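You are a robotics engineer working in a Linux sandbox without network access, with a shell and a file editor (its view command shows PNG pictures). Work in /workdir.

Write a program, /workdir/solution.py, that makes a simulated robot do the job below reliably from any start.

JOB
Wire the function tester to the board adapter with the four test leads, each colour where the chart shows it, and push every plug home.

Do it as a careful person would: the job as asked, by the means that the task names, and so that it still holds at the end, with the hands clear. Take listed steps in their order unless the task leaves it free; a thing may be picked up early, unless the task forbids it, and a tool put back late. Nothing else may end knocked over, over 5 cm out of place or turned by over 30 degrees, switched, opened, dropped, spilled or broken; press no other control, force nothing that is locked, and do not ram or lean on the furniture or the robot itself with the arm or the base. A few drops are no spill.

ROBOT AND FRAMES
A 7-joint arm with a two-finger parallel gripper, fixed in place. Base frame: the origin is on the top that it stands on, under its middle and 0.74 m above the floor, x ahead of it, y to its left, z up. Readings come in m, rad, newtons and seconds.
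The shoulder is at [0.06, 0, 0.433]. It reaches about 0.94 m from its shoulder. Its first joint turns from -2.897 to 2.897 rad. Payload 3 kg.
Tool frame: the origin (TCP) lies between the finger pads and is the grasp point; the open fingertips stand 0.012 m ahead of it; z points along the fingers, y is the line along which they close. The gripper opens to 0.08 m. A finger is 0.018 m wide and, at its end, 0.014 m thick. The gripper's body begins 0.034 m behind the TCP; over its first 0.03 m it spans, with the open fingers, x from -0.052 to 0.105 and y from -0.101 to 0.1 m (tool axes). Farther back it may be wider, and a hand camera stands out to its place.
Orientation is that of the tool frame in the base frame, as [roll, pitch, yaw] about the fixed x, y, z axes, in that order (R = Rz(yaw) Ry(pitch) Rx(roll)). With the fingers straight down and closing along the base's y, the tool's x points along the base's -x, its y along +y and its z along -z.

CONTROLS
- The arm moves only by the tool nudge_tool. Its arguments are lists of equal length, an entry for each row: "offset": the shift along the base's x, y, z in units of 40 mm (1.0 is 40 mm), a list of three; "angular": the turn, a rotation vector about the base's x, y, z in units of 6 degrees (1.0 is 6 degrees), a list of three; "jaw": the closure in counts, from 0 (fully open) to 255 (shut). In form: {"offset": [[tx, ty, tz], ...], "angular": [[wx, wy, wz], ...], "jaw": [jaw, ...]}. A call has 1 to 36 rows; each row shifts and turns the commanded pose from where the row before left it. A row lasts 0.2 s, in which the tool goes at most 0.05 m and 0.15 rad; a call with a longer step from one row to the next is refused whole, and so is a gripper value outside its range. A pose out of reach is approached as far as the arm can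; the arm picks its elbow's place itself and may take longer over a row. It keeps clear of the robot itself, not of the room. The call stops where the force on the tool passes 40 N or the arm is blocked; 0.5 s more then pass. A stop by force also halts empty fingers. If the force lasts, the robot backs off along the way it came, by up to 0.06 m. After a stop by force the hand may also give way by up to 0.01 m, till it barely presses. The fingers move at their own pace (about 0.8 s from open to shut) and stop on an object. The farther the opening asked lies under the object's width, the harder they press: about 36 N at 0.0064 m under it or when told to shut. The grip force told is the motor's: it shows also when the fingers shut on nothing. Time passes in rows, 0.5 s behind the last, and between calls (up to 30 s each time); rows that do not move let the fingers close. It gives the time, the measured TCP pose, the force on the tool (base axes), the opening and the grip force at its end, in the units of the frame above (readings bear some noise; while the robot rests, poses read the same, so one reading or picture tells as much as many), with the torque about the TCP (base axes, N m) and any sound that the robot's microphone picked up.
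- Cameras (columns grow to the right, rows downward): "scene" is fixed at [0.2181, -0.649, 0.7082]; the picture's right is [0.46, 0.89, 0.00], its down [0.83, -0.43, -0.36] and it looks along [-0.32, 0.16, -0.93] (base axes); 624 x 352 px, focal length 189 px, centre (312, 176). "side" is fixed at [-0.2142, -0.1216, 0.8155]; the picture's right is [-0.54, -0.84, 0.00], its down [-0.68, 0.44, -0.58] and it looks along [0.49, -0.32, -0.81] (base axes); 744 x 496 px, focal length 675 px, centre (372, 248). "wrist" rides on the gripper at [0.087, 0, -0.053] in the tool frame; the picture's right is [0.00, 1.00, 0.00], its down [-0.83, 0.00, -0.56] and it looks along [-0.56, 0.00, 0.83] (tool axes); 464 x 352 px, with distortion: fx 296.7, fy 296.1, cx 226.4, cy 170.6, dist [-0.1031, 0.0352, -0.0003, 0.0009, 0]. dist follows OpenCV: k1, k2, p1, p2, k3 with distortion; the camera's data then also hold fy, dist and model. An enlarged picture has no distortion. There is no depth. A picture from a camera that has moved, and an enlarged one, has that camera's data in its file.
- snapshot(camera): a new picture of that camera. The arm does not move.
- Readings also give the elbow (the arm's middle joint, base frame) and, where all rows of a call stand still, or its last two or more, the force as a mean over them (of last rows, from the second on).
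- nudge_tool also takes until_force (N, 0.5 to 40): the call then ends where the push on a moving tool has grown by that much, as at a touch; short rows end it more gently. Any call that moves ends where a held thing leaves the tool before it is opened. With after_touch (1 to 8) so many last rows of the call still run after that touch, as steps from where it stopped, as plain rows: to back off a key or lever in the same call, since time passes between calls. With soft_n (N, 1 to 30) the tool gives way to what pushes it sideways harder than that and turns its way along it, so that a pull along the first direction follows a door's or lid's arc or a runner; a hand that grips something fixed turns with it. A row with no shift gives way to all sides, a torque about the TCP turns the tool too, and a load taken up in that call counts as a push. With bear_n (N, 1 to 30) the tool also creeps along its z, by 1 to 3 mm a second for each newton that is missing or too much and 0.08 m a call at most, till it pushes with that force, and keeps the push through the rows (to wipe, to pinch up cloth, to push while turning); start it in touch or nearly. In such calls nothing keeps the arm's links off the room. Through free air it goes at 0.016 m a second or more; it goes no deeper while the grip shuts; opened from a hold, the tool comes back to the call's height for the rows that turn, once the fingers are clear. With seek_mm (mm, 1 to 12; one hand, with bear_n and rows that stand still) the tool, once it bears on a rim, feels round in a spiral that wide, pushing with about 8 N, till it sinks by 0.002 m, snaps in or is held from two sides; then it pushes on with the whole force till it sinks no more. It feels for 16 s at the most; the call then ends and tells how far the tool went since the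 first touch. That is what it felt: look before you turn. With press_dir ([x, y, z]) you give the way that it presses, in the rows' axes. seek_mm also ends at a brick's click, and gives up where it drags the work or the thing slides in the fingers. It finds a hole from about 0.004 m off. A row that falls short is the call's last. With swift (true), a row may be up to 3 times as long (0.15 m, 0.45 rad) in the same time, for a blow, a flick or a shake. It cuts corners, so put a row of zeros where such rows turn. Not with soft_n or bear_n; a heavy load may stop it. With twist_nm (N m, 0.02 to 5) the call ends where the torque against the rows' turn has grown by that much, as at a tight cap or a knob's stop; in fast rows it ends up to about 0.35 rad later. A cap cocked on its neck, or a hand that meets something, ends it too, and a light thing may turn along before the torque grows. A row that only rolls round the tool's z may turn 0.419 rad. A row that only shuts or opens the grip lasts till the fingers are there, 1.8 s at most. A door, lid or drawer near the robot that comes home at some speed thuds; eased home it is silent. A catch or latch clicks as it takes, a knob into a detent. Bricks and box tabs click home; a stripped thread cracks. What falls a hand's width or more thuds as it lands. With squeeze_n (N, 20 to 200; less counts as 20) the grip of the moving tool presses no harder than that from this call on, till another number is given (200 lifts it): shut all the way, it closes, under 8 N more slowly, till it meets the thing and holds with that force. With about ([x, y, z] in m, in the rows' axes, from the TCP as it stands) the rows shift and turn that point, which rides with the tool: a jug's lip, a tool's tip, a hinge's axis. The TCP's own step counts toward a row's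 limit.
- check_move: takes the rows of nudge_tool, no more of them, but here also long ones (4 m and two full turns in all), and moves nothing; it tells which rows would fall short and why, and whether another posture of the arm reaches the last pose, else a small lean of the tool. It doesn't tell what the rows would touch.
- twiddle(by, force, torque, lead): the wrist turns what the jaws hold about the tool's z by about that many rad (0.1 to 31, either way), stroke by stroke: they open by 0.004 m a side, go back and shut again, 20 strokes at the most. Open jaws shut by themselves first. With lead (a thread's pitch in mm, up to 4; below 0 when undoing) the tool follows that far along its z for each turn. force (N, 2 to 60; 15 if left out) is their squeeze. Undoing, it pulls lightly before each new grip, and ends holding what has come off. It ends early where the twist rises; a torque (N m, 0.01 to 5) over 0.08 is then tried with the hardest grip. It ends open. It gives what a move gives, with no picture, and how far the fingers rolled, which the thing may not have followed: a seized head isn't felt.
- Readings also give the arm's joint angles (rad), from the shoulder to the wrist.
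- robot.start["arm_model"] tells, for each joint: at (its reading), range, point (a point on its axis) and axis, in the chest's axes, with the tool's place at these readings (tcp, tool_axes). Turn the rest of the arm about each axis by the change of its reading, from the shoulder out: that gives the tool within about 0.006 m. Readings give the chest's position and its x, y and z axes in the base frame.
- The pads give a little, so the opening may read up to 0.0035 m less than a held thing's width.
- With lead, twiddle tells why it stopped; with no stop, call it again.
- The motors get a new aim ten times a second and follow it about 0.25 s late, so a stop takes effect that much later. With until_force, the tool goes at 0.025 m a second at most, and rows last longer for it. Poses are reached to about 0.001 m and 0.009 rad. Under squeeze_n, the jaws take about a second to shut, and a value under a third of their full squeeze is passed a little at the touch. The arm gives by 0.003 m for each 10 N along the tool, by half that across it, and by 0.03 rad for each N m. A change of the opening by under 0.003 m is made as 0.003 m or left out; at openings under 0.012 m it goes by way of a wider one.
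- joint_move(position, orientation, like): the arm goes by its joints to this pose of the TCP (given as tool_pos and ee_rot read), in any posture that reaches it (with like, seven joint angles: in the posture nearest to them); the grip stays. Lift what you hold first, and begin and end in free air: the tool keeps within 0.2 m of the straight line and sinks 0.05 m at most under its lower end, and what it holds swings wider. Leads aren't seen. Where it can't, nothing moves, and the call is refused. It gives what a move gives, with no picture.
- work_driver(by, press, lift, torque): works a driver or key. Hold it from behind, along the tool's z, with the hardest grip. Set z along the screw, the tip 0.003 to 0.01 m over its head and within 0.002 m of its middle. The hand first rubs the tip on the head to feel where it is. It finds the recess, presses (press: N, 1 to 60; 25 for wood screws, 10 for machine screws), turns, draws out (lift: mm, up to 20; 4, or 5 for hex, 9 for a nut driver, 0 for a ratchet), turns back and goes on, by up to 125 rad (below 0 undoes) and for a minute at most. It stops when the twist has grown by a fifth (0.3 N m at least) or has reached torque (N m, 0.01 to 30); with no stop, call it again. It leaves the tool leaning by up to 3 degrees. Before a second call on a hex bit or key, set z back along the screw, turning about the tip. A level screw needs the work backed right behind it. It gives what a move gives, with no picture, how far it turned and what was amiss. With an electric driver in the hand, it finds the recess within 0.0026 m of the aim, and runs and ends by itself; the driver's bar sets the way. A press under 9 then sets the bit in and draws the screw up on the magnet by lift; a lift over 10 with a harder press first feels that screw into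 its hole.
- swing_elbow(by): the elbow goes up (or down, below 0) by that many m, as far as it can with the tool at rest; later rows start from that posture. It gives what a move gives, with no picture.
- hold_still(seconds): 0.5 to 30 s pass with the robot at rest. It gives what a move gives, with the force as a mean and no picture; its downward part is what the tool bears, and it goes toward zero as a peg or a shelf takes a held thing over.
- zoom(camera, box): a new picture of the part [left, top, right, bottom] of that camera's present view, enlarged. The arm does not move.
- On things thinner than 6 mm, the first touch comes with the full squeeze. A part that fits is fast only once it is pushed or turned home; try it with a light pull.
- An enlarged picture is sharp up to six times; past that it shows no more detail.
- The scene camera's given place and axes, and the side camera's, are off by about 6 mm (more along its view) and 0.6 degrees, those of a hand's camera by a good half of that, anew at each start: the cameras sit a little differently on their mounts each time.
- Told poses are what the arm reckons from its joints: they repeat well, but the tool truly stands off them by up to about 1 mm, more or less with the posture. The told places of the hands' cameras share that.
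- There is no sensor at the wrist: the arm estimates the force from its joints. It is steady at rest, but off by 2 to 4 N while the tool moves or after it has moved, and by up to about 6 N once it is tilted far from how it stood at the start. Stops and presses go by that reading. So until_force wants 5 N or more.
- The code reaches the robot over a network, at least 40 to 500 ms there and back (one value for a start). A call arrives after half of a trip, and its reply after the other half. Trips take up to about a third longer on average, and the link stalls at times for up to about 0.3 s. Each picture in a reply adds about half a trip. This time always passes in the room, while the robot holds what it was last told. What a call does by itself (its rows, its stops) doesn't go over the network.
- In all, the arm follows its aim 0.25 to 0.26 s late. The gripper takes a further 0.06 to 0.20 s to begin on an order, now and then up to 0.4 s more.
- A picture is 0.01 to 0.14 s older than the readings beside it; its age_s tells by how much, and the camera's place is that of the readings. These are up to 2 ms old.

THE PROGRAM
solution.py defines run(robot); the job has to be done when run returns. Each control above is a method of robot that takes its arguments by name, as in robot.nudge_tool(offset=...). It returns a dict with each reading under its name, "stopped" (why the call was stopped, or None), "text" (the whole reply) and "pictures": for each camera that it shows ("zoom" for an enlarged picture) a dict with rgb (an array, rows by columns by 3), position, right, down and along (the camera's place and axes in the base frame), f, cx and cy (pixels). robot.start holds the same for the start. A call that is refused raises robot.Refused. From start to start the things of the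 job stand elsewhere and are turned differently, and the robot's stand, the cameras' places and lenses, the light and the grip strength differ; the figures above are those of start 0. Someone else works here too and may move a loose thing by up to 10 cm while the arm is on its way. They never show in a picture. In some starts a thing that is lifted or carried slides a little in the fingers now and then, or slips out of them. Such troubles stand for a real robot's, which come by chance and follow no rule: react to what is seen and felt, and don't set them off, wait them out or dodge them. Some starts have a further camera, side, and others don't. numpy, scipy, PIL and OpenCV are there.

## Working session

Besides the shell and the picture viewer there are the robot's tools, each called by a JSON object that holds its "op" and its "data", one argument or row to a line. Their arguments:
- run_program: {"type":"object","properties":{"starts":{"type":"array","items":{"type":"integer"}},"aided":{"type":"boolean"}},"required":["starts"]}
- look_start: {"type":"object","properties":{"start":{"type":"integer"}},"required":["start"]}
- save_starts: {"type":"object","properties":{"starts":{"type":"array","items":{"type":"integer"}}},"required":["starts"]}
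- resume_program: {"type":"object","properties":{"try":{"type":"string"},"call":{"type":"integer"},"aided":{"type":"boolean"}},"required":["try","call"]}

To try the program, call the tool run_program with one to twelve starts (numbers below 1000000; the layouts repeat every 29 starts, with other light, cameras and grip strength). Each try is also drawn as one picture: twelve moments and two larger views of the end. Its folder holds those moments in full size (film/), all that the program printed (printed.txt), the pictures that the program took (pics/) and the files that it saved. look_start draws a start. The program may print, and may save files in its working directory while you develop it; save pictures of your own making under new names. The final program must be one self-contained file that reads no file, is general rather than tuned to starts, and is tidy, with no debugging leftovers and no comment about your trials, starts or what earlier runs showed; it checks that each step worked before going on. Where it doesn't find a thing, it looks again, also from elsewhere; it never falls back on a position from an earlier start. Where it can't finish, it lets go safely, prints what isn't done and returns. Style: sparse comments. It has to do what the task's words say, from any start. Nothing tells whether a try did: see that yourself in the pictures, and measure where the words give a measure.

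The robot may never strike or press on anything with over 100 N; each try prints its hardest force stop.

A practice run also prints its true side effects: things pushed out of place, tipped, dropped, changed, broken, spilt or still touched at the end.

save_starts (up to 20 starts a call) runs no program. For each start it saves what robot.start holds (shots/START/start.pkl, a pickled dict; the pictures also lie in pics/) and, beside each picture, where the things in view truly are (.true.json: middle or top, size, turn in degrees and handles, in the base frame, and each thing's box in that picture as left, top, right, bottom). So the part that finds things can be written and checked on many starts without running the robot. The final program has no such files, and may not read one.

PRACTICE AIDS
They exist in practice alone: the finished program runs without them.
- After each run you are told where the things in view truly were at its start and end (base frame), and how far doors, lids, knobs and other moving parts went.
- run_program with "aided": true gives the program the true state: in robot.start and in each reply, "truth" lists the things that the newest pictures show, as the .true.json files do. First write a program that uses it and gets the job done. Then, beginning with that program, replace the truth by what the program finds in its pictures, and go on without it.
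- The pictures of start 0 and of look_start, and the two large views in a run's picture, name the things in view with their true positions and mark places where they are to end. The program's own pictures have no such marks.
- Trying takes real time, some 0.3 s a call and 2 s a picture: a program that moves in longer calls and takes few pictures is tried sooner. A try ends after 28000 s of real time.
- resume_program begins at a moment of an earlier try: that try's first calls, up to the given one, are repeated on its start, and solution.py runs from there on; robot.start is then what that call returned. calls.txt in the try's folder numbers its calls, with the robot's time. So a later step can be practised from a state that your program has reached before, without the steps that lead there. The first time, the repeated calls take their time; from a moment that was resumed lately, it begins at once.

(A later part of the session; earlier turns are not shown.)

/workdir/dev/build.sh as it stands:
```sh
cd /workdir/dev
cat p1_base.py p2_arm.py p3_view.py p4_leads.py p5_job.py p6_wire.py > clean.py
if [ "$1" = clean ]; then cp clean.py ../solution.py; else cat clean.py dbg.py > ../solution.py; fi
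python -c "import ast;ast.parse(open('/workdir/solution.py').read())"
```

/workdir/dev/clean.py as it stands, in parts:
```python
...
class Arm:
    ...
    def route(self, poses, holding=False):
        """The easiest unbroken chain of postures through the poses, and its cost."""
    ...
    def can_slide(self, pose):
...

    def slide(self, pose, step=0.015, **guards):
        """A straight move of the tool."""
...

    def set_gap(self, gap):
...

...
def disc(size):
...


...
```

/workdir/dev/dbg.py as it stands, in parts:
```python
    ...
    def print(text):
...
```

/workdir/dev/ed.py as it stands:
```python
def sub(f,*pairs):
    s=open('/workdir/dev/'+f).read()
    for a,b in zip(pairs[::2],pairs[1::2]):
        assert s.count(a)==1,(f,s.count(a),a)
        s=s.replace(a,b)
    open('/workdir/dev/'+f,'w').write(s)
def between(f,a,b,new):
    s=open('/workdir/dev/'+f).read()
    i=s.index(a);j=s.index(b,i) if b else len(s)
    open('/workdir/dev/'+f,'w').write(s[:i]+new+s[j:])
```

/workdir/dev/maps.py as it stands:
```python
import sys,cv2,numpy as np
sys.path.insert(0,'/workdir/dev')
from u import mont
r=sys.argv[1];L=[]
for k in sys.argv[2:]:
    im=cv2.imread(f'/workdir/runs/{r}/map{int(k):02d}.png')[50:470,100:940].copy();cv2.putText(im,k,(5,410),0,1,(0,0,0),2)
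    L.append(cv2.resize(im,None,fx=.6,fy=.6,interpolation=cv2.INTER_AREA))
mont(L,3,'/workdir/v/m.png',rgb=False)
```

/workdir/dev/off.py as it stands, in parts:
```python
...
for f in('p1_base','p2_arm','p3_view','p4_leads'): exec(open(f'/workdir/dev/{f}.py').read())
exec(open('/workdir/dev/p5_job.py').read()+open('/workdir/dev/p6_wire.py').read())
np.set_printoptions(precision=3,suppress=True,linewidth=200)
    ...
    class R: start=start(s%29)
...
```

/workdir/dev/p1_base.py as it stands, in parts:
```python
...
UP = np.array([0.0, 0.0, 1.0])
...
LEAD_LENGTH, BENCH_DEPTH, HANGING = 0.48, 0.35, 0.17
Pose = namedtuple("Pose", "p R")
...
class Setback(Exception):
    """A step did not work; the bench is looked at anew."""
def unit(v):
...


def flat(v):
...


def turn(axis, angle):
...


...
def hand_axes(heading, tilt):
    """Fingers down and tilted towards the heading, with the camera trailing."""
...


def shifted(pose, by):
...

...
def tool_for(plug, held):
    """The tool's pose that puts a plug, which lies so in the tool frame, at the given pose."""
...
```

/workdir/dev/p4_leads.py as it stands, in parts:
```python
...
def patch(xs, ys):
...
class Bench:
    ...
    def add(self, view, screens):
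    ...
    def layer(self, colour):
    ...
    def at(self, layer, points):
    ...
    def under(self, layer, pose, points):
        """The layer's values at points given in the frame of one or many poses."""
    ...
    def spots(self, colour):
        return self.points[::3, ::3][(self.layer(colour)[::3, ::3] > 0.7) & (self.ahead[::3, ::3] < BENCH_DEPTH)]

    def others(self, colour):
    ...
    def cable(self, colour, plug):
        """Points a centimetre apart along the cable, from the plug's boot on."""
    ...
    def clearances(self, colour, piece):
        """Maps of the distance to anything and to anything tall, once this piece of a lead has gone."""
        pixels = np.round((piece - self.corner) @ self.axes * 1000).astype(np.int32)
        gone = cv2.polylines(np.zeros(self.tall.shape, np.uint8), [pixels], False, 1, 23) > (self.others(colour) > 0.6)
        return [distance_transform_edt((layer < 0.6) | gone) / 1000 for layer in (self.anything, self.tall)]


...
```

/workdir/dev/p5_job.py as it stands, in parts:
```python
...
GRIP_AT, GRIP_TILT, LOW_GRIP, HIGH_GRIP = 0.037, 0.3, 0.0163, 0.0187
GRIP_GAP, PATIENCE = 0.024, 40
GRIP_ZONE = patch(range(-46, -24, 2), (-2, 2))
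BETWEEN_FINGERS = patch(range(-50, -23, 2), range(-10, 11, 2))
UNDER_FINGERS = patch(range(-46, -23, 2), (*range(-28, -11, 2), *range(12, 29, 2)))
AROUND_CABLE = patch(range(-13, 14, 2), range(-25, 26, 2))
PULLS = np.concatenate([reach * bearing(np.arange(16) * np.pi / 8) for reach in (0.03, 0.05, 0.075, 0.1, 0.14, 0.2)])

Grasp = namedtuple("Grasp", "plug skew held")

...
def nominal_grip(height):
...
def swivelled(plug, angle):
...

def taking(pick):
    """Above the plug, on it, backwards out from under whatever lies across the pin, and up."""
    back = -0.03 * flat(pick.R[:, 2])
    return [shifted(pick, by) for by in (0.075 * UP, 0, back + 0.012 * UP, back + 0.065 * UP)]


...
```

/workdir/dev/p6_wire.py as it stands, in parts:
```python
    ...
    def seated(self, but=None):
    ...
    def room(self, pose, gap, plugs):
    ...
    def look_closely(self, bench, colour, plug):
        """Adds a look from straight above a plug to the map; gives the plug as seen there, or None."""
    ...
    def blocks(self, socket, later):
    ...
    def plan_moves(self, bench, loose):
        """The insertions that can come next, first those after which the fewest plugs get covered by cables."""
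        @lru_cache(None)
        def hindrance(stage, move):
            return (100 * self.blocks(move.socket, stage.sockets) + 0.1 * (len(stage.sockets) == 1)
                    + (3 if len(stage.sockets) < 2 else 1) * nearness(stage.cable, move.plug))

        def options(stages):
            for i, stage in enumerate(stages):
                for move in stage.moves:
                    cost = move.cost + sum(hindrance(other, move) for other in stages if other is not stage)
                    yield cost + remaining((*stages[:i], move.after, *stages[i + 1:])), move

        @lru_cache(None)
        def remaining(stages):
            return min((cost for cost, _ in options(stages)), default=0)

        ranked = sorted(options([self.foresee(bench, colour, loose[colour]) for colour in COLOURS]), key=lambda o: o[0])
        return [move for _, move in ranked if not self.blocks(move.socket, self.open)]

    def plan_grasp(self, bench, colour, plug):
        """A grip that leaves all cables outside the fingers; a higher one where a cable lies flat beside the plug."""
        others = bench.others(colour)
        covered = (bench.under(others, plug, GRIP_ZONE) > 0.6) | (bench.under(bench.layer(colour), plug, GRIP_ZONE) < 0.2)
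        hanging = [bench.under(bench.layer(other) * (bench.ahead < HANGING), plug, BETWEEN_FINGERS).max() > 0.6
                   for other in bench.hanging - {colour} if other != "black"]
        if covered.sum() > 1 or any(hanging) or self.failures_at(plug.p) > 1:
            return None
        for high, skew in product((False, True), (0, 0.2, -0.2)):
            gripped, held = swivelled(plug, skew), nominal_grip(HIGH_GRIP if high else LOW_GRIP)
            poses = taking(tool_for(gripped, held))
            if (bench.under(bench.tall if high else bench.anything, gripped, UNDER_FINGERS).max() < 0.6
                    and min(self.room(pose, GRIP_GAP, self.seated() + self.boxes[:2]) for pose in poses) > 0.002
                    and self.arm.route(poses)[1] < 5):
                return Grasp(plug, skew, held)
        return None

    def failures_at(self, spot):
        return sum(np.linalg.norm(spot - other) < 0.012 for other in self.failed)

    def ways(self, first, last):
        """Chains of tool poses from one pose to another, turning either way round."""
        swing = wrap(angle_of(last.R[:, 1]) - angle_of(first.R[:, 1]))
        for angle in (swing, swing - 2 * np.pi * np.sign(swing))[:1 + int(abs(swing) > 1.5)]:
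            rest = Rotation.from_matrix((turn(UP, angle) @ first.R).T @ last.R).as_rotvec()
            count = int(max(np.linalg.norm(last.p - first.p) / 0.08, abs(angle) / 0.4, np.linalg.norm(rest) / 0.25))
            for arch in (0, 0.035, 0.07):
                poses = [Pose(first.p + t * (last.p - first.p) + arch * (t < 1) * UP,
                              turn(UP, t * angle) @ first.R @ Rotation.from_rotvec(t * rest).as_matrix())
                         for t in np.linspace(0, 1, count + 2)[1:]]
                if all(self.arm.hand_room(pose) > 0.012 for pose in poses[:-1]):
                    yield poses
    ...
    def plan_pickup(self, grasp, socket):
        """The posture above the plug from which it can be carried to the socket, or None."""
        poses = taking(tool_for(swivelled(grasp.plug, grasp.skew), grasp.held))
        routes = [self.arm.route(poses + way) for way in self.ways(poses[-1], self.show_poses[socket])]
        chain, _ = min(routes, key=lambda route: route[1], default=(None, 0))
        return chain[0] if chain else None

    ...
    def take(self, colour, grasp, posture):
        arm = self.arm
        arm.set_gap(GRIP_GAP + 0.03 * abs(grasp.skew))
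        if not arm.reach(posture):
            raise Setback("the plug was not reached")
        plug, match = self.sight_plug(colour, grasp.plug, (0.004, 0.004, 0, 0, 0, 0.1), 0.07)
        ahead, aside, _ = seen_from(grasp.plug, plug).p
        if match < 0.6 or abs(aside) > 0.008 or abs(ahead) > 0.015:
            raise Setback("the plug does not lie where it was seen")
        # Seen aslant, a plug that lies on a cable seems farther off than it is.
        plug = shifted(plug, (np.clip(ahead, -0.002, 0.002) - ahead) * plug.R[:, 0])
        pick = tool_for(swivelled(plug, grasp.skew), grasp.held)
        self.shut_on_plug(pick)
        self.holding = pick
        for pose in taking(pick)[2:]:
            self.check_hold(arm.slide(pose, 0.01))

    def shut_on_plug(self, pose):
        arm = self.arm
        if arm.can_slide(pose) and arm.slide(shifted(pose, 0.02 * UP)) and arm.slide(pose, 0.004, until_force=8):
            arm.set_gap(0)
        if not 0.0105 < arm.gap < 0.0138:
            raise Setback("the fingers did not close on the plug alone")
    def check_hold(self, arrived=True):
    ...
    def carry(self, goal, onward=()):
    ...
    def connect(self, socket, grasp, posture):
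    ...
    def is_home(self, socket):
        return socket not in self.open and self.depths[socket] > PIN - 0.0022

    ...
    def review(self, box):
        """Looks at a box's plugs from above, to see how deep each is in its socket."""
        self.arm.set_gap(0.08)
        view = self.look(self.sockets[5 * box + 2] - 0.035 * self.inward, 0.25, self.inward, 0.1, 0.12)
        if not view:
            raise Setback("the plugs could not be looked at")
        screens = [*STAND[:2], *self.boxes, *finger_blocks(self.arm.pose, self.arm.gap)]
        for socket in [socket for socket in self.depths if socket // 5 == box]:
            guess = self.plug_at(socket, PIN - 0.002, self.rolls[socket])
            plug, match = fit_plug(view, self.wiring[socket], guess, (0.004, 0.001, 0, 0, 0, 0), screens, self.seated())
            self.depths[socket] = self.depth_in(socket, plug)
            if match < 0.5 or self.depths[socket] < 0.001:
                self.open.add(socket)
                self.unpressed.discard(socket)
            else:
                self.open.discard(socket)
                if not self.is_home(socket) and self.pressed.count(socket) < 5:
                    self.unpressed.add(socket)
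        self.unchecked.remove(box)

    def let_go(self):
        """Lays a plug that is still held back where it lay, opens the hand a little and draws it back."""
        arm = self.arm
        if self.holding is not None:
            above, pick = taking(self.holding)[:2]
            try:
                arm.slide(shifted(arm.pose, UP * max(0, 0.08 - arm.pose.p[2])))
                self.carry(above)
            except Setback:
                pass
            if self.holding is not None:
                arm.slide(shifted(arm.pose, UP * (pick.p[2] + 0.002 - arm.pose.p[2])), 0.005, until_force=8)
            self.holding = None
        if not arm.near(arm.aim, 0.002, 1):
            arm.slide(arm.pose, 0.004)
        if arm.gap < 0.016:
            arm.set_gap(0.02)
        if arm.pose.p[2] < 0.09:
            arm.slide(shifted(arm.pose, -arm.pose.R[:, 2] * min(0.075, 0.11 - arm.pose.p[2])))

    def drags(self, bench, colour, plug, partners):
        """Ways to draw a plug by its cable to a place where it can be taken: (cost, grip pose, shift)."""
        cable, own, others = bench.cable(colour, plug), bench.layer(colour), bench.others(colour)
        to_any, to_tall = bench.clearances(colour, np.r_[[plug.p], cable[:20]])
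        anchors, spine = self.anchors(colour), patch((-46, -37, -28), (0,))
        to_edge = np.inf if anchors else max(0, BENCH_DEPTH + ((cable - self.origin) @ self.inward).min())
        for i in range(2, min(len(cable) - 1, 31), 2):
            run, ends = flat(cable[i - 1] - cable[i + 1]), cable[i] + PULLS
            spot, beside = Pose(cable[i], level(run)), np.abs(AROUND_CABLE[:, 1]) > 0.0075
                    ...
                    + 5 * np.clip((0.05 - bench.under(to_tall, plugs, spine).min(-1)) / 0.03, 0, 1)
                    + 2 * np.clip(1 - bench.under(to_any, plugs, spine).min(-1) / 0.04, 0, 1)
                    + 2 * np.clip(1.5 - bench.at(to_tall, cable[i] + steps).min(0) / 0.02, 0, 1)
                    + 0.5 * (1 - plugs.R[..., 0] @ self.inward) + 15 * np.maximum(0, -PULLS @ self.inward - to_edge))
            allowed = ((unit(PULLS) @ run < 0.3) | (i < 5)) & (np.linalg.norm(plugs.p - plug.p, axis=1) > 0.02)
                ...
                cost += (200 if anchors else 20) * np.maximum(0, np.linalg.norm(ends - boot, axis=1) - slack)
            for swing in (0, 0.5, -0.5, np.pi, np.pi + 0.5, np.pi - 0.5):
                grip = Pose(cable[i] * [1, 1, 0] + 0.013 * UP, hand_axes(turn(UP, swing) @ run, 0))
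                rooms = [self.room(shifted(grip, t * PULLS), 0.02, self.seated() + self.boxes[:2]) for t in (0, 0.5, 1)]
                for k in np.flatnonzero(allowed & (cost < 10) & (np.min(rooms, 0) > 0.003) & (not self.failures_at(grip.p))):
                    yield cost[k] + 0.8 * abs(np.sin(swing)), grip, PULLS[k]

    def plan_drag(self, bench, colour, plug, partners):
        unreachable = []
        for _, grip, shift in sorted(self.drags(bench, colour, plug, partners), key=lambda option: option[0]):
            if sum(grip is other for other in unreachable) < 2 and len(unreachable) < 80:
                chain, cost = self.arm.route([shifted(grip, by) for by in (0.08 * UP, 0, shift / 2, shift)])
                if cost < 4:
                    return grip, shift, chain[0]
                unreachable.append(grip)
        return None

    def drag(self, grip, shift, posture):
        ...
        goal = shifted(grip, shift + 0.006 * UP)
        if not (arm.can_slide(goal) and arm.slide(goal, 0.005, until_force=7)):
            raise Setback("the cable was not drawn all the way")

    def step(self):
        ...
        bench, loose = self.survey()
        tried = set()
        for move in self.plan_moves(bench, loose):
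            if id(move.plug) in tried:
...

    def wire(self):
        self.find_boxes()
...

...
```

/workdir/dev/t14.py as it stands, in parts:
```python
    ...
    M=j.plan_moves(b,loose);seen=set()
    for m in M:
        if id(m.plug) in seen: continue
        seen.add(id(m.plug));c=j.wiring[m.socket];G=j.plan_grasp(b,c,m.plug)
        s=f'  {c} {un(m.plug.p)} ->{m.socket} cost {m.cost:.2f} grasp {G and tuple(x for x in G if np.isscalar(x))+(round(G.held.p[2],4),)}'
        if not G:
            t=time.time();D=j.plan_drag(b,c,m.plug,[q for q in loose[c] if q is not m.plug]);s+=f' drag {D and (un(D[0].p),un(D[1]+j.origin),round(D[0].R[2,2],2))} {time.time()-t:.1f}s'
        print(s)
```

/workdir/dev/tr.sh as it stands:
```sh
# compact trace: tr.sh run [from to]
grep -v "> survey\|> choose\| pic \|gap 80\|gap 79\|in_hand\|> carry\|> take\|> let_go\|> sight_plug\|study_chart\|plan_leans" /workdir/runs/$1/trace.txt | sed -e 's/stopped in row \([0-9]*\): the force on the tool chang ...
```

View /workdir/v/m.png

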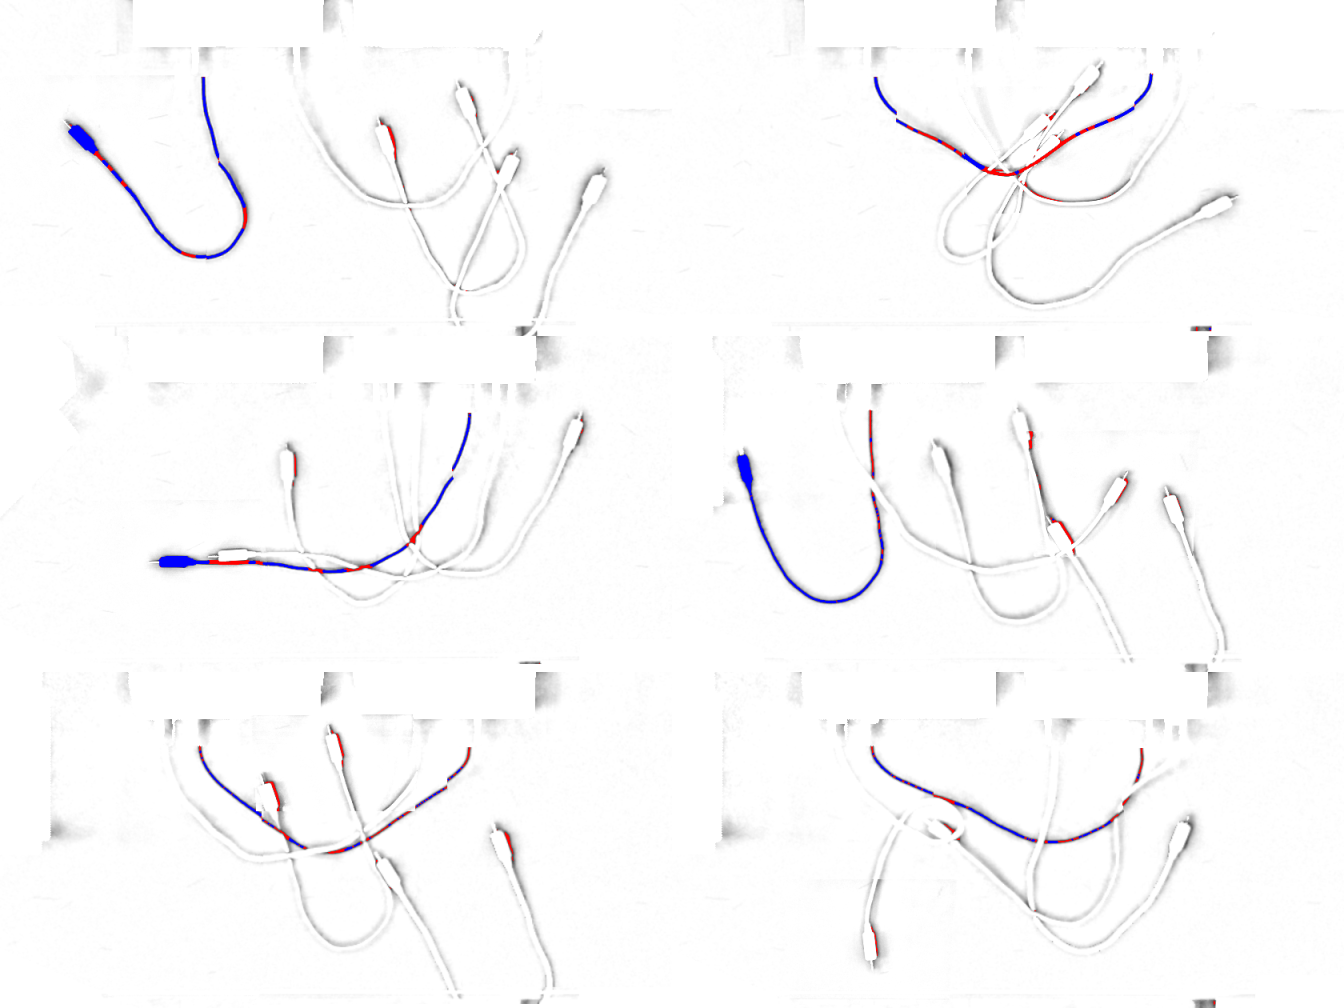

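```bash
cd /workdir/dev; cat > e4.py <<'EOF'
from ed import *
sub('p4_leads.py',
'''        return self.points[::3, ::3][(self.layer(colour)[::3, ::3] > 0.7) & (self.ahead[::3, ::3] < BENCH_DEPTH)]
''','''        alone = (self.layer(colour) > 0.7) & (cv2.dilate(self.others(colour), disc(13)) < 0.7)
        return self.points[::2, ::2][(alone & (self.ahead < BENCH_DEPTH))[::2, ::2]]
''')
sub('p5_job.py',
'''GRIP_ZONE = patch(range(-46, -24, 2), (-2, 2))
BETWEEN_FINGERS = patch(range(-50, -23, 2), range(-10, 11, 2))
UNDER_FINGERS = patch(range(-46, -23, 2), (*range(-28, -11, 2), *range(12, 29, 2)))
''','''GRIP_ZONE = patch(range(-46, -24, 2), (-2, 2))
BETWEEN_FINGERS = patch(range(-50, -23, 2), range(-10, 11, 2))
UNDER_FINGERS = patch(range(-46, -23, 2), (*range(-28, -11, 2), *range(12, 29, 2)))
BEFORE_GRIP, BEHIND_GRIP = patch(range(-46, 3, 2), (-2, 2)), patch(range(-100, -47, 2), range(-8, 9, 4))
WAY_FORWARD = patch(range(-22, 33, 2), range(-12, 13, 4))
''',
'''Grasp = namedtuple("Grasp", "plug skew held")''',
'''# The fingers come down `landing` before the grip and slide to it; they draw the plug forward by `draw` before lifting.
Grasp = namedtuple("Grasp", "plug skew held landing draw")''',
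'''def taking(pick):
    """Above the plug, on it, backwards out from under whatever lies across the pin, and up."""
    back = -0.03 * flat(pick.R[:, 2])
    return [shifted(pick, by) for by in (0.075 * UP, 0, back + 0.012 * UP, back + 0.065 * UP)]
''','''def taking(grasp):
    """The tool's poses above the plug, landed, on the plug, out from under a cable, and up."""
    pick, ahead = tool_for(swivelled(grasp.plug, grasp.skew), grasp.held), grasp.plug.R[:, 0]
    return [shifted(pick, by) for by in (0.075 * UP, grasp.landing * ahead, 0,
                                         grasp.draw * ahead + 0.008 * UP, grasp.draw * ahead + 0.065 * UP)]
''')
between('p6_wire.py','    def plan_grasp','    def failures_at','''    def plan_grasp(self, bench, colour, plug):
        """A grip that leaves all cables outside the fingers, which may have to push one off the plug.

        It is higher where a cable lies flat beside the plug."""
        def crossed(layer, pose, zone):
            return bench.under(layer, pose, zone).max() > 0.6

        others, fixed = bench.others(colour), self.seated() + self.boxes[:2]
        hanging = [other for other in bench.hanging if other != colour]
        draw = -0.03 if crossed(others, plug, BEFORE_GRIP) else 0
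        if any(crossed(np.minimum(others, bench.layer(other)), plug, BEHIND_GRIP) for other in hanging):
            draw = 0.04
            if crossed(others, plug, np.r_[BEFORE_GRIP, WAY_FORWARD]) or (self.origin - plug.p) @ self.inward < 0.05:
                return None
        if self.failures_at(plug.p) > 1:
            return None
        for (landing, high), skew in product(((0, False), (0, True), (-0.012, False), (-0.022, False), (-0.032, False)),
                                             (0, 0.2, -0.2)):
            grasp = Grasp(plug, skew, nominal_grip(HIGH_GRIP if high else LOW_GRIP), landing, draw)
            landed, poses = (shifted(pose, landing * plug.R[:, 0]) for pose in (plug, swivelled(plug, skew))), taking(grasp)
            axis, fingers = landed
            if not (crossed(others, axis, GRIP_ZONE) or (landing and skew)
                    or crossed(bench.tall if high else bench.anything, fingers, UNDER_FINGERS)
                    or any(crossed(bench.layer(other) * (bench.ahead < HANGING), axis, BETWEEN_FINGERS)
                           for other in hanging if other != "black")
                    or min(self.room(pose, GRIP_GAP, fixed) for pose in poses) < 0.002
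                    or self.arm.route(poses)[1] > 6):
                return grasp
        return None

''')
sub('p6_wire.py',
'''        poses = taking(tool_for(swivelled(grasp.plug, grasp.skew), grasp.held))
''','''        poses = taking(grasp)
''',
'''        pick = tool_for(swivelled(plug, grasp.skew), grasp.held)
        self.shut_on_plug(pick)
        self.holding = pick
        for pose in taking(pick)[2:]:
            self.check_hold(arm.slide(pose, 0.01))

    def shut_on_plug(self, pose):
        arm = self.arm
        if arm.can_slide(pose) and arm.slide(shifted(pose, 0.02 * UP)) and arm.slide(pose, 0.004, until_force=8):
            arm.set_gap(0)
''','''        _, landed, pick, *lifting = taking(grasp._replace(plug=plug))
        self.shut_on_plug(*(landed, pick)[:1 + bool(grasp.landing)])
        self.holding = pick
        for pose in lifting:
            self.check_hold(arm.slide(pose, 0.01))

    def shut_on_plug(self, *poses):
        arm, across = self.arm, poses[0].R[:, 1]
        if (arm.can_slide(poses[0]) and arm.slide(shifted(poses[0], 0.025 * unit(UP - across[2] * across)))
                and all(arm.slide(pose, 0.004, until_force=8) for pose in poses)):
            arm.set_gap(0)
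''',
'''            above, pick = taking(self.holding)[:2]
            try:
                arm.slide(shifted(arm.pose, UP * max(0, 0.08 - arm.pose.p[2])))
                self.carry(above)
''','''            pick = self.holding
            try:
                arm.slide(shifted(arm.pose, UP * max(0, 0.08 - arm.pose.p[2])))
                self.carry(shifted(pick, 0.07 * UP))
''',
'''            for swing in (0, 0.5, -0.5, np.pi, np.pi + 0.5, np.pi - 0.5):
                grip = Pose(cable[i] * [1, 1, 0] + 0.013 * UP, hand_axes(turn(UP, swing) @ run, 0))
''','''            for swing, tilt in product((0, 0.5, -0.5, np.pi, np.pi + 0.5, np.pi - 0.5), (0, 0.4, -0.4)):
                axes = hand_axes(turn(UP, swing) @ run, tilt)
                grip = Pose(cable[i] * [1, 1, 0] + (0.013 + 0.006 * abs(tilt)) * UP - 0.01 * axes[:, 2] * [1, 1, 0], axes)
''',
'''yield cost[k] + 0.8 * abs(np.sin(swing)), grip, PULLS[k]''','''yield cost[k] + 0.8 * abs(np.sin(swing)) + 2 * abs(tilt), grip, PULLS[k]''',
'''                if not self.is_home(socket) and self.pressed.count(socket) < 5:
''','''                if not self.is_home(socket) and self.pressed.count(socket) < 4:
''',
'PIN - 0.0022','PIN - 0.0035')
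EOF
python e4.py; python t14.py 016_start17 3 5 6 7 8 9 10 12 15; python t14.py 016_start0 4 7 9; grep -n "depths" ../runs/016_start{0,6}/trace.txt
```

```text
map 3 {0, 1, 3, 5, 6, 8}
  red [ 0.049 -0.093] ->0 cost 0.31 grasp (0, 0, 0, np.float64(0.0203))
  red [ 0.151 -0.047] ->6 cost 3.43 grasp None drag (array([ 0.23, -0.27]), array([-0.2, -0. ]), np.float64(-1.0)) 2.0s
  yellow [ 0.229 -0.132] ->3 cost 1.99 grasp None drag (array([ 0.188, -0.222]), array([-0.071, -0.071]), np.float64(-1.0)) 1.4s
  black [-0.311  0.041] ->1 cost 4.19 grasp None drag (array([-0.247, -0.126]), array([-0.054, -0.129]), np.float64(-1.0)) 4.8s
  black [-0.411 -0.005] ->1 cost 4.44 grasp None drag (array([-0.327, -0.207]), array([0.14, 0.  ]), np.float64(-1.0)) 5.6s
  yellow [ 0.335 -0.158] ->3 cost 4.40 grasp (0, 0, 0, np.float64(0.0203))
map 5 {0, 3, 5, 6, 8}
  red [ 0.049 -0.093] ->0 cost 0.31 grasp (0, 0, 0, np.float64(0.0203))
  red [ 0.151 -0.047] ->6 cost 3.43 grasp None drag (array([ 0.229, -0.271]), array([-0.2, -0. ]), np.float64(-1.0)) 2.3s
  yellow [ 0.229 -0.132] ->3 cost 1.91 grasp None drag (array([ 0.188, -0.222]), array([-0.092,  0.038]), np.float64(-1.0)) 1.6s
  yellow [ 0.335 -0.158] ->3 cost 4.33 grasp (0, 0, 0, np.float64(0.0203))
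  black [-0.408 -0.008] ->8 cost 2.58 grasp None drag (array([-0.344, -0.196]), array([ 0.129, -0.054]), np.float64(-1.0)) 5.7s
map 6 {0, 3, 5, 6, 8}
  red [ 0.049 -0.093] ->0 cost 0.31 grasp (0, 0, 0, np.float64(0.0203))
  yellow [ 0.229 -0.132] ->3 cost 1.87 grasp None drag (array([ 0.188, -0.222]), array([-0.071, -0.071]), np.float64(-1.0)) 1.6s
  red [ 0.151 -0.047] ->6 cost 3.43 grasp None drag (array([ 0.23 , -0.271]), array([-0.2, -0. ]), np.float64(-1.0)) 2.3s
  yellow [ 0.335 -0.158] ->3 cost 4.26 grasp (0, 0, 0, np.float64(0.0203))
  black [-0.338 -0.096] ->8 cost 0.63 grasp (0, 0, 0, np.float64(0.0203))
map 7 {0, 3, 5, 6}
  red [ 0.049 -0.093] ->0 cost 0.31 grasp (0, -0.022, 0, np.float64(0.0203))
  red [ 0.151 -0.047] ->6 cost 3.43 grasp None drag (array([ 0.22 , -0.288]), array([-0.071,  0.071]), np.float64(-1.0)) 2.4s
  yellow [ 0.229 -0.132] ->3 cost 1.92 grasp None drag (array([ 0.188, -0.222]), array([-0.071, -0.071]), np.float64(-1.0)) 1.6s
  yellow [ 0.335 -0.158] ->3 cost 4.33 grasp (0, 0, 0, np.float64(0.0203))
map 8 {0, 3, 5, 6}
  red [0.115 0.   ] ->6 cost 3.32 grasp None drag (array([ 0.191, -0.224]), array([-0.2, -0. ]), np.float64(-1.0)) 2.4s
  yellow [ 0.214 -0.099] ->3 cost 1.90 grasp None drag (array([ 0.133, -0.235]), array([ 0.129, -0.054]), np.float64(-1.0)) 0.8s
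  red [ 0.058 -0.077] ->0 cost 0.32 grasp (0, -0.022, -0.03, np.float64(0.0203))
  yellow [ 0.337 -0.159] ->3 cost 4.18 grasp (0, 0, 0, np.float64(0.0203))
map 9 {0, 3, 5, 6}
  yellow [ 0.072 -0.11 ] ->3 cost 0.24 grasp None drag (array([ 0.009, -0.325]), array([0.141, 0.141]), np.float64(-1.0)) 2.1s
  red [ 0.056 -0.086] ->0 cost 1.08 grasp None drag (array([-0.046, -0.181]), array([-0.099, -0.099]), np.float64(-1.0)) 2.8s
  red [ 0.118 -0.024] ->6 cost 4.11 grasp None drag (array([-0.083, -0.246]), array([0.019, 0.046]), np.float64(-1.0)) 1.2s
  yellow [ 0.29  -0.195] ->3 cost 2.68 grasp (0, 0, 0, np.float64(0.0203))
map 10 {0, 3, 5, 6}
  yellow [ 0.1   -0.057] ->3 cost 1.96 grasp None drag (array([ 0.147, -0.229]), array([ 0.129, -0.054]), np.float64(-1.0)) 2.4s
  yellow [ 0.034 -0.138] ->3 cost 1.55 grasp None drag None 0.0s
  red [ 0.112 -0.023] ->6 cost 2.95 grasp None drag (array([ 0.018, -0.218]), array([ 0.029, -0.069]), np.float64(-1.0)) 3.3s
  red [ 0.058 -0.084] ->0 cost 1.22 grasp None drag (array([-0.044, -0.178]), array([-0.099, -0.099]), np.float64(-1.0)) 4.7s
map 12 {0, 3, 5}
  red [ 0.059 -0.086] ->0 cost 1.83 grasp None drag (array([-0.048, -0.173]), array([-0.054, -0.129]), np.float64(-1.0)) 4.3s
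  yellow [ 0.1   -0.115] ->5 cost 0.13 grasp None drag (array([ 0.16 , -0.218]), array([ 0.038, -0.092]), np.float64(-1.0)) 5.5s
map 15 {5}
  yellow [ 0.307 -0.075] ->5 cost 3.26 grasp None drag (array([ 0.231, -0.108]), array([-0.076, -0.185]), np.float64(-0.92)) 0.6s
map 4 {0, 1, 3, 4, 8}
  blue [-0.22  -0.124] ->4 cost 0.21 grasp (0, -0.032, 0, np.float64(0.0203))
  yellow [ 0.307 -0.043] ->3 cost 2.30 grasp (0, 0, 0, np.float64(0.0203))
  red [-0.06  -0.081] ->0 cost 0.18 grasp None drag (array([-0.051, -0.199]), array([0.1, 0. ]), np.float64(-1.0)) 4.1s
  black [-0.198 -0.06 ] ->8 cost 1.16 grasp (0, 0, 0.04, np.float64(0.0203))
  black [-0.301 -0.073] ->8 cost 5.11 grasp None drag (array([-0.287, -0.252]), array([ 0.129, -0.053]), np.float64(-1.0)) 4.5s
map 7 {0, 3, 4}
  red [-0.06  -0.081] ->0 cost 0.18 grasp None drag (array([-0.051, -0.199]), array([ 0. , -0.1]), np.float64(-1.0)) 2.3s
  blue [-0.161 -0.22 ] ->4 cost 0.25 grasp (0, 0, 0, np.float64(0.0203))
  yellow [ 0.307 -0.043] ->3 cost 2.30 grasp (0, 0, 0, np.float64(0.0203))
map 9 {0, 3, 4}
  blue [-0.146 -0.22 ] ->4 cost 0.24 grasp (0, 0, 0, np.float64(0.0203))
  red [-0.064 -0.077] ->0 cost 0.17 grasp (0, 0, 0.04, np.float64(0.0203))
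  yellow [ 0.307 -0.043] ->3 cost 2.30 grasp (0, 0, 0, np.float64(0.0203))
../runs/016_start0/trace.txt:338:  depths {1: 13.4, 4: 13.6, 0: 13.1, 3: 13.5} set()
../runs/016_start0/trace.txt:342:  depths {6: 13.1, 5: 13.4, 9: 13.1, 8: 7.3} set()
../runs/016_start0/trace.txt:380:  depths {1: 13.5, 4: 13.4, 0: 12.0, 3: 13.5} set()
../runs/016_start0/trace.txt:422:  depths {6: 13.4, 5: 13.5, 9: 13.6, 8: 14.0} set()
../runs/016_start6/trace.txt:226:  depths {1: 14.4, 0: 12.6} {3, 4}
../runs/016_start6/trace.txt:230:  depths {6: 40.5, 8: 14.8, 9: 13.9, 5: 14.0} {3, 4, 6}
../runs/016_start6/trace.txt:328:  depths {1: 14.4, 0: 13.1, 4: 13.7, 3: 14.2} set()
../runs/016_start6/trace.txt:332:  depths {6: 13.3, 8: 14.5, 9: 13.4, 5: 13.7} set()
../runs/016_start6/trace.txt:372:  depths {1: 14.1, 0: 13.3, 4: 13.4, 3: 13.9} set()
../runs/016_start6/trace.txt:412:  depths {6: 13.6, 8: 14.9, 9: 13.3, 5: 14.2} set()
```

```bash
cd /workdir; python dev/maps.py 016_start6 1 2 3 4 5 6 7 8 9 10 11; sh dev/tr.sh 016_start6 | grep -v "look_closely\|> wire" | sed -n '95,150p' | cut -c1-170
```

```text
 #251 t371 {'uf': 8} [714.4 1.3 46. ] F [-0.7 -1.4 1.3] gap 12.4 
 #252 t375 {'uf': 7} [715. 12.7 45.3] F [-0.7 -3.4 0.9] gap 12.4 STOP13 
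 #253 t380 {'uf': 19.5} [715.1 22.2 45.6] F [-0.5 -3.9 1.1] gap 12.4 STOP23 ['heard: snap']
 #254 t382 [715.1 22.1 46.3] F [-0.5 -2.7 1.8] gap 20.4 
 #255 t383 [715. 2.7 107.3] F [-0.7 -1. 1.8] gap 20.4 
 MAP 7 
> drag (P[428.6, -108.0, 13.0],[0.054, -0.129, 0.0],[-0.314, 0.443, 0.003, 2.688, -0.116, 0.01, -2.104])
 #269 t404 [417.2 -12. 159.4] F [-3.2 -2.3 -0.5] gap 20.2 
 #272 t409 [ 428.6 -107.7 24.6] F [-1. -0.8 0.5] gap 20.2 
 #273 t412 {'uf': 6} [ 429.3 -108. 12.1] F [-0.7 0.1 -0.7] gap 20.2 STOP12 
 #274 t413 [ 428.8 -107.8 13.4] F [-0.1 0.6 -1.2] gap 20.2 
 #275 t414 [ 428.8 -107.7 13.4] F [-0.1 0.6 -1.1] gap 3.0 
 #276 t415 [ 427.6 -107.7 19.1] F [ 0.3 0. -1. ] gap 3.0 
 #278 t418 {'uf': 7} [ 445.1 -152.8 18.8] F [-3.3 2.8 0.5] gap 3.0 STOP12 
 ! the cable was not drawn all the way [-0.407 0.724 -0.023 2.478 -0.253 -0.054 -2.079]
 #279 t420 [ 445.6 -152. 18.5] F [0. 3.2 0.8] gap 17.2 
 #280 t422 [ 447.5 -149.6 91.7] F [ 1.3 9.2 -3.2] gap 18.4 
 #281 t430 [ 448.8 -145.6 90.8] F [ 1.2 6.1 -2.3] gap 34.8 
 MAP 8 
> connect (5,(P[546.2, -128.4],0,P[-32.5, 0.0, 20.3]),[-0.281, 0.68, -0.053, 2.028, 0.326, 0.706, -2.786])
 #294 t449 [ 568.6 -106. 159.3] F [-1.1 -1.6 -0.1] gap 24.6 
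 < sight_plug (P[548.2, -129.5],0.8751)
 #299 t456 [ 568. -160.8 36.4] F [ 0.8 -1.8 0.7] gap 24.6 
 #300 t457 {'uf': 8} [ 568. -160.6 15.9] F [ 0.4 -1. 0.6] gap 24.6 
 #301 t459 [ 568. -160.6 16. ] F [ 0.5 -1. 1. ] gap 12.4 
 #302 t460 [ 584.5 -186.2 28. ] F [ 0.3 -1.2 1.2] gap 12.4 
 #303 t462 [ 584.7 -185.9 80.9] F [-0.8 0.1 -0.8] gap 12.4 
 < sight_plug (P[554.8, -37.4, 59.7],0.9256)
 > enter 
 #311 t472 {'uf': 10} [555. -8. 46.3] F [ 0.9 -0.7 0.4] gap 12.4 
 #312 t474 {'uf': 8} [554.7 1.9 45.8] F [ 0.1 -0.1 0.6] gap 12.4 
 #313 t477 {'uf': 7} [554.9 15.3 45.7] F [-0.1 -4.4 0.1] gap 12.4 
 #314 t481 {'uf': 18.5} [555.2 21.7 45.6] F [ 0.7 -1. 0.1] gap 12.4 STOP17 ['heard: snap']
 #315 t482 [555.2 21.7 45.5] F [-0.1 1. 1. ] gap 20.4 
 #316 t484 [555. 2.1 107.5] F [-0.2 0.1 0.1] gap 20.4 
> review 
 depths {1: 14.4, 0: 12.6} {3, 4}
> review 
 depths {6: 40.5, 8: 14.8, 9: 13.9, 5: 14.0} {3, 4, 6}
 MAP 9 
> connect (6,(P[330.6, -280.3],0,P[-32.5, 0.0, 20.3]),[-0.449, 0.503, -0.34, 2.477, -2.269, 0.055, -3.266])
 #338 t515 [ 327.8 -191.9 159.8] F [-2.6 -0.9 -1.1] gap 23.8 
 < sight_plug (P[330.1, -278.5],0.9437)
 #343 t523 [ 326.3 -241.2 35.8] F [-1.4 -0.9 -1. ] gap 23.8 
 #344 t525 {'uf': 8} [ 326.5 -241.3 15.9] F [-0.4 0.4 1.5] gap 23.8 
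 #345 t526 [ 326.6 -241.3 15.9] F [-0.3 0.3 1.2] gap 12.4 
 #346 t527 [ 323.8 -211. 28.9] F [ 0.5 -0.3 -0.5] gap 12.4 
 #347 t529 [ 323.5 -211.1 81.3] F [-0.7 -0.5 -1.7] gap 12.4 
 < sight_plug (P[594.7, -37.9, 60.4],0.9071)
 > enter 
 #363 t550 {'uf': 10} [594.8 -7.4 44.9] F [ 0.7 -2.1 3.7] gap 12.4 
 #364 t551 {'uf': 8} [594.4 2.1 44.7] F [ 0.5 -2.1 2.9] gap 12.4 
 #365 t554 {'uf': 7} [594.9 16.1 45.3] F [ 1.5 -5.7 2.2] gap 12.4 
 #366 t558 {'uf': 17.3} [594.9 22.5 45.3] F [ 1.4 -2.5 2.7] gap 12.4 STOP17 ['heard: snap']
 #367 t559 [594.9 22.5 45.2] F [ 1. -0.4 2.4] gap 20.4 
 #368 t561 [593.9 1.7 106.4] F [0.7 0. 0.9] gap 20.4 
```

View /workdir/v/m.png

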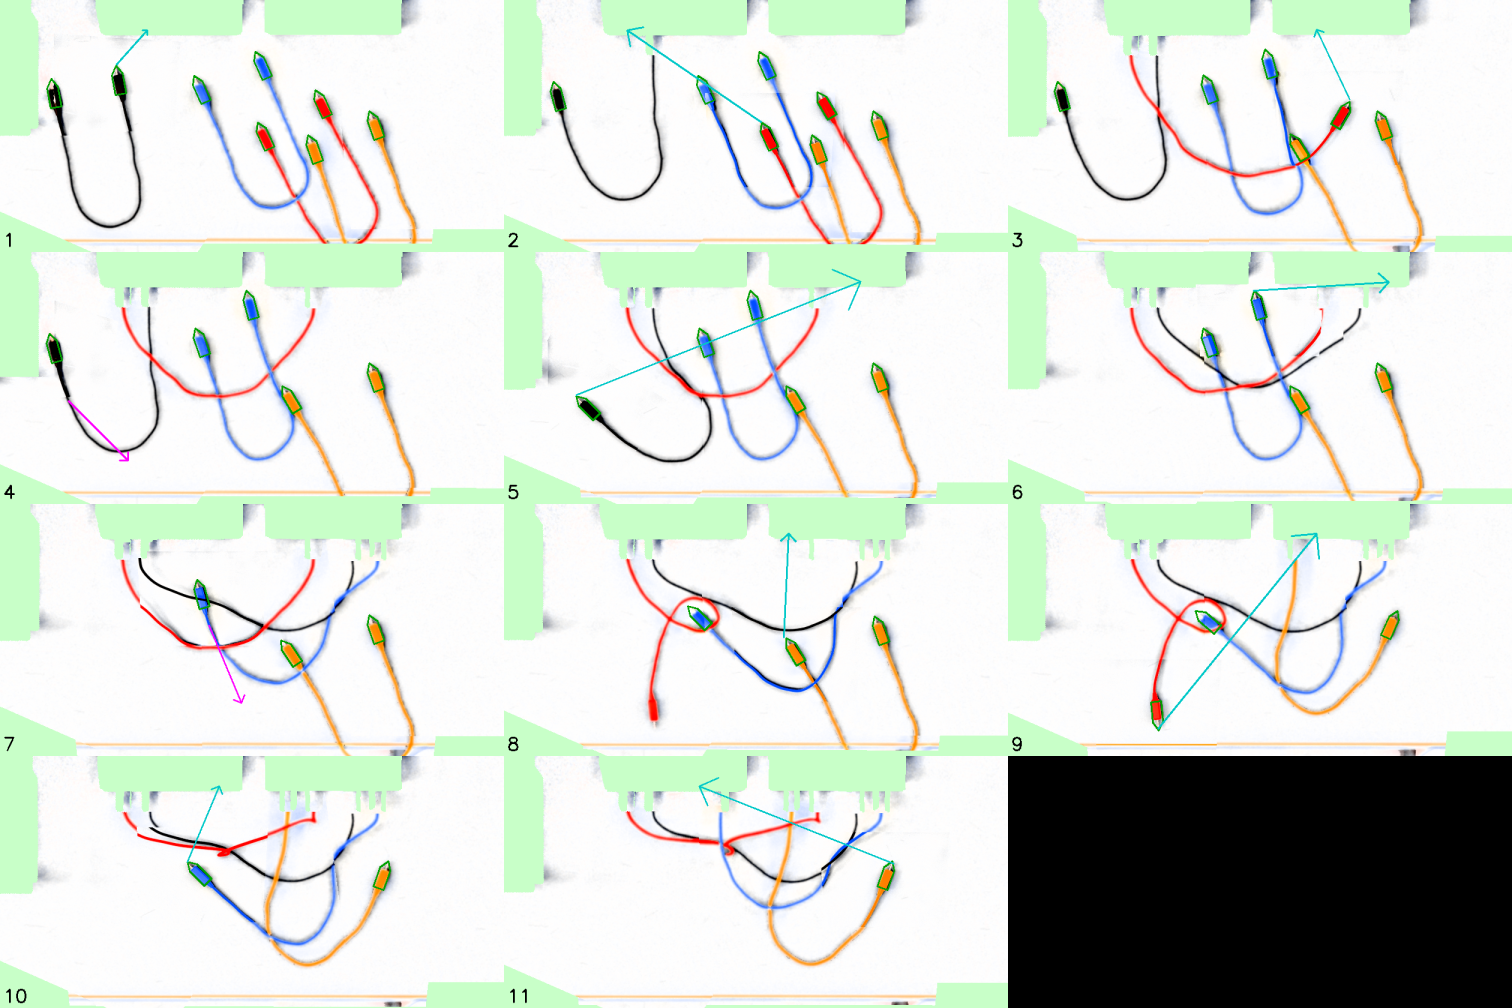

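```bash
cd /workdir/dev; cat > e5.py <<'EOF'
from ed import *
sub('p4_leads.py',
'''        """Maps of the distance to anything and to anything tall, once this piece of a lead has gone."""''',
'''        """Maps of the distance to other leads and to anything tall, once this piece of a lead has gone."""''',
'''for layer in (self.anything, self.tall)]''','''for layer in (self.others(colour), self.tall)]''')
sub('p5_job.py','WAY_FORWARD = patch(range(-22, 33, 2), range(-12, 13, 4))','WAY_FORWARD = patch(range(-8, 33, 2), range(-12, 13, 4))')
between('p6_wire.py','''        draw = -0.03 if crossed''','''    def failures_at''','''        before = crossed(others, plug, BEFORE_GRIP)
        behind = any(crossed(np.minimum(others, bench.layer(other)), plug, BEHIND_GRIP) for other in hanging)
        if self.failures_at(plug.p) > 1 or behind and (before or crossed(others, plug, WAY_FORWARD)
                                                       or (self.origin - plug.p) @ self.inward < 0.05):
            return None
        grips = [(height, skew, 0) for height in (LOW_GRIP, HIGH_GRIP) for skew in (0, 0.2, -0.2)]
        for height, skew, landing in grips + [(LOW_GRIP, 0, -back) for back in (0.012, 0.022, 0.032) if not behind]:
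            grasp = Grasp(plug, skew, nominal_grip(height), landing, 0.04 * behind - 0.03 * bool(before or landing))
            axis, poses = shifted(plug, landing * plug.R[:, 0]), taking(grasp)
            if not (crossed(others, axis, GRIP_ZONE)
                    or crossed(bench.tall if height == HIGH_GRIP else bench.anything, swivelled(axis, skew), UNDER_FINGERS)
                    or any(crossed(bench.layer(other) * (bench.ahead < HANGING), axis, BETWEEN_FINGERS)
                           for other in hanging if other != "black")
                    or min(self.room(pose, GRIP_GAP, fixed) for pose in poses) < 0.002
                    or self.arm.route(poses)[1] > 6):
                return grasp
        return None

''')
sub('p6_wire.py',
'''        return [move for _, move in ranked if not self.blocks(move.socket, self.open)]''',
'''        return [(cost, move) for cost, move in ranked if not self.blocks(move.socket, self.open)]''',
'''        to_any, to_tall = bench''','''        to_others, to_tall = bench''',
'''bench.under(to_any, plugs, spine)''','''bench.under(to_others, plugs, spine)''',
'''                    + 2 * np.clip(1.5 - bench.at(to_tall, cable[i] + steps).min(0) / 0.02, 0, 1)
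''','''                    + sum(2.5 * np.clip(2 - bench.at(gaps, cable[i] + steps).min(0) / 0.012, 0, 1)
                          for gaps in (to_others, to_tall))
''',
'''        for _, grip, shift in sorted(self.drags''','''        for cost, grip, shift in sorted(self.drags''',
'''                chain, cost = self.arm.route([shifted(grip, by) for by in (0.08 * UP, 0, shift / 2, shift)])
                if cost < 4:
                    return grip, shift, chain[0]
''','''                chain, strain = self.arm.route([shifted(grip, by) for by in (0.08 * UP, 0, shift / 2, shift)])
                if strain < 4:
                    return cost, grip, shift, chain[0]
''',
'''        if not (arm.can_slide(goal) and arm.slide(goal, 0.005, until_force=7)):
''','''        if not (arm.can_slide(goal) and arm.slide(goal, 0.005, until_force=7)):
            arm.slide(shifted(arm.pose, -unit(shift) * np.clip((arm.pose.p - grip.p) @ unit(shift), 0, 0.025)), 0.005)
''')
between('p6_wire.py','''        tried = set()
''','''    def wire(''','''        tried, options = set(), []
        for cost, move in self.plan_moves(bench, loose):
            if id(move.plug) in tried or any(option[0] <= cost for option in options):
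                continue
            tried.add(id(move.plug))
            colour = self.wiring[move.socket]
            plug = self.look_closely(bench, colour, move.plug)
            grasp = plug and self.plan_grasp(bench, colour, plug)
            posture = grasp and self.plan_pickup(grasp, move.socket)
            if posture is not None:
                return self.connect(move.socket, grasp, posture)
            drag = self.plan_drag(bench, colour, plug or move.plug, [p for p in loose[colour] if p is not move.plug])
            if drag:
                options.append((cost + 0.7 * drag[0], *drag[1:]))
        if not options:
            self.failed, self.unchecked = [], {socket // 5 for socket in self.depths}
            raise Setback("no plug can be taken or drawn free")
        return self.drag(*min(options, key=lambda option: option[0])[1:])

''')
sub('t14.py','for m in M:','for C,m in M:','cost {m.cost:.2f}','cost {C:.2f}','(un(D[0].p),un(D[1]+j.origin),round(D[0].R[2,2],2))','(round(D[0],1),un(D[1].p),un(D[2]+j.origin),round(D[1].R[2,2],2))',"+(round(G.held.p[2],4),)}'","+(round(G.held.p[2],4),)}'")
sub('t14.py','        print(s)',"        print(s.replace('np.float64','').replace('array',''))")
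EOF
python e5.py; python t14.py 016_start0 4 7 9;python t14.py 016_start6 1 4 7 10; sh build.sh
```

```text
map 4 {0, 1, 3, 4, 8}
  blue [-0.22  -0.124] ->4 cost 10.43 grasp (0, -0.032, -0.03, (0.0203))
  yellow [ 0.307 -0.043] ->3 cost 12.43 grasp (0, 0, 0.0, (0.0203))
  red [-0.06  -0.081] ->0 cost 14.17 grasp (0, 0, 0.04, (0.0203))
  black [-0.198 -0.06 ] ->8 cost 15.01 grasp (0, 0, 0.04, (0.0203))
  black [-0.301 -0.073] ->8 cost 16.40 grasp None drag ((1.8), ([-0.29 , -0.192]), ([ 0.099, -0.099]), (-1.0)) 4.7s
map 7 {0, 3, 4}
  red [-0.06  -0.081] ->0 cost 6.80 grasp (0, 0, 0.04, (0.0203))
  blue [-0.161 -0.22 ] ->4 cost 7.64 grasp (0, 0, 0.0, (0.0203))
  yellow [ 0.307 -0.043] ->3 cost 9.00 grasp (0, 0, 0.0, (0.0203))
map 9 {0, 3, 4}
  blue [-0.146 -0.22 ] ->4 cost 7.04 grasp (0, 0, 0.0, (0.0203))
  red [-0.064 -0.077] ->0 cost 7.36 grasp (0, 0, 0.04, (0.0203))
  yellow [ 0.307 -0.043] ->3 cost 9.85 grasp (0, 0, 0.0, (0.0203))
map 1 {0, 1, 3, 4, 5, 6, 8, 9}
  black [-0.225 -0.057] ->1 cost 13.74 grasp (0, 0, 0.0, (0.0203))
  red [ 0.105 -0.1  ] ->6 cost 13.81 grasp (0, 0, 0.0, (0.0203))
  red [ 0.009 -0.154] ->0 cost 14.58 grasp (0, 0, 0.0, (0.0203))
  blue [-0.097 -0.076] ->4 cost 14.72 grasp (0, 0, 0.0, (0.0203))
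  yellow [ 0.093 -0.175] ->5 cost 15.04 grasp (0, 0, 0.0, (0.0226))
  blue [ 0.005 -0.036] ->4 cost 15.59 grasp (0, 0, 0.0, (0.0203))
  black [-0.338 -0.082] ->8 cost 18.15 grasp None drag ((1.8), ([-0.31 , -0.202]), ([0.2, 0. ]), (-0.92)) 4.4s
  yellow [ 0.195 -0.135] ->5 cost 19.83 grasp (-0.2, 0, 0.0, (0.0203))
map 4 {3, 4, 5, 8, 9}
  blue [-0.01  -0.014] ->9 cost 10.35 grasp (0, 0, 0.0, (0.0203))
  yellow [ 0.05  -0.173] ->5 cost 10.38 grasp (-0.2, 0, 0.0, (0.0203))
  blue [-0.095 -0.077] ->9 cost 10.83 grasp (0, 0, 0.0, (0.0203))
  yellow [ 0.195 -0.135] ->5 cost 12.00 grasp (0, -0.012, -0.03, (0.0203))
  black [-0.336 -0.084] ->8 cost 13.61 grasp None drag ((1.4), ([-0.305, -0.199]), ([ 0.099, -0.099]), (-1.0)) 5.8s
map 7 {3, 4, 5}
  blue [-0.092 -0.076] ->4 cost 8.99 grasp (0, -0.032, -0.03, (0.0203))
  yellow [ 0.048 -0.177] ->5 cost 9.78 grasp None drag ((0.7), ([ 0.103, -0.259]), ([0.1, 0. ]), (-1.0)) 1.7s
  yellow [ 0.195 -0.135] ->5 cost 12.01 grasp (0, 0, 0.0, (0.0203))
map 10 {3, 4}
  blue [-0.108 -0.126] ->4 cost 2.96 grasp (0, 0, 0.0, (0.0203))
  yellow [ 0.227 -0.125] ->3 cost 4.60 grasp (0, 0, 0.0, (0.0203))
```

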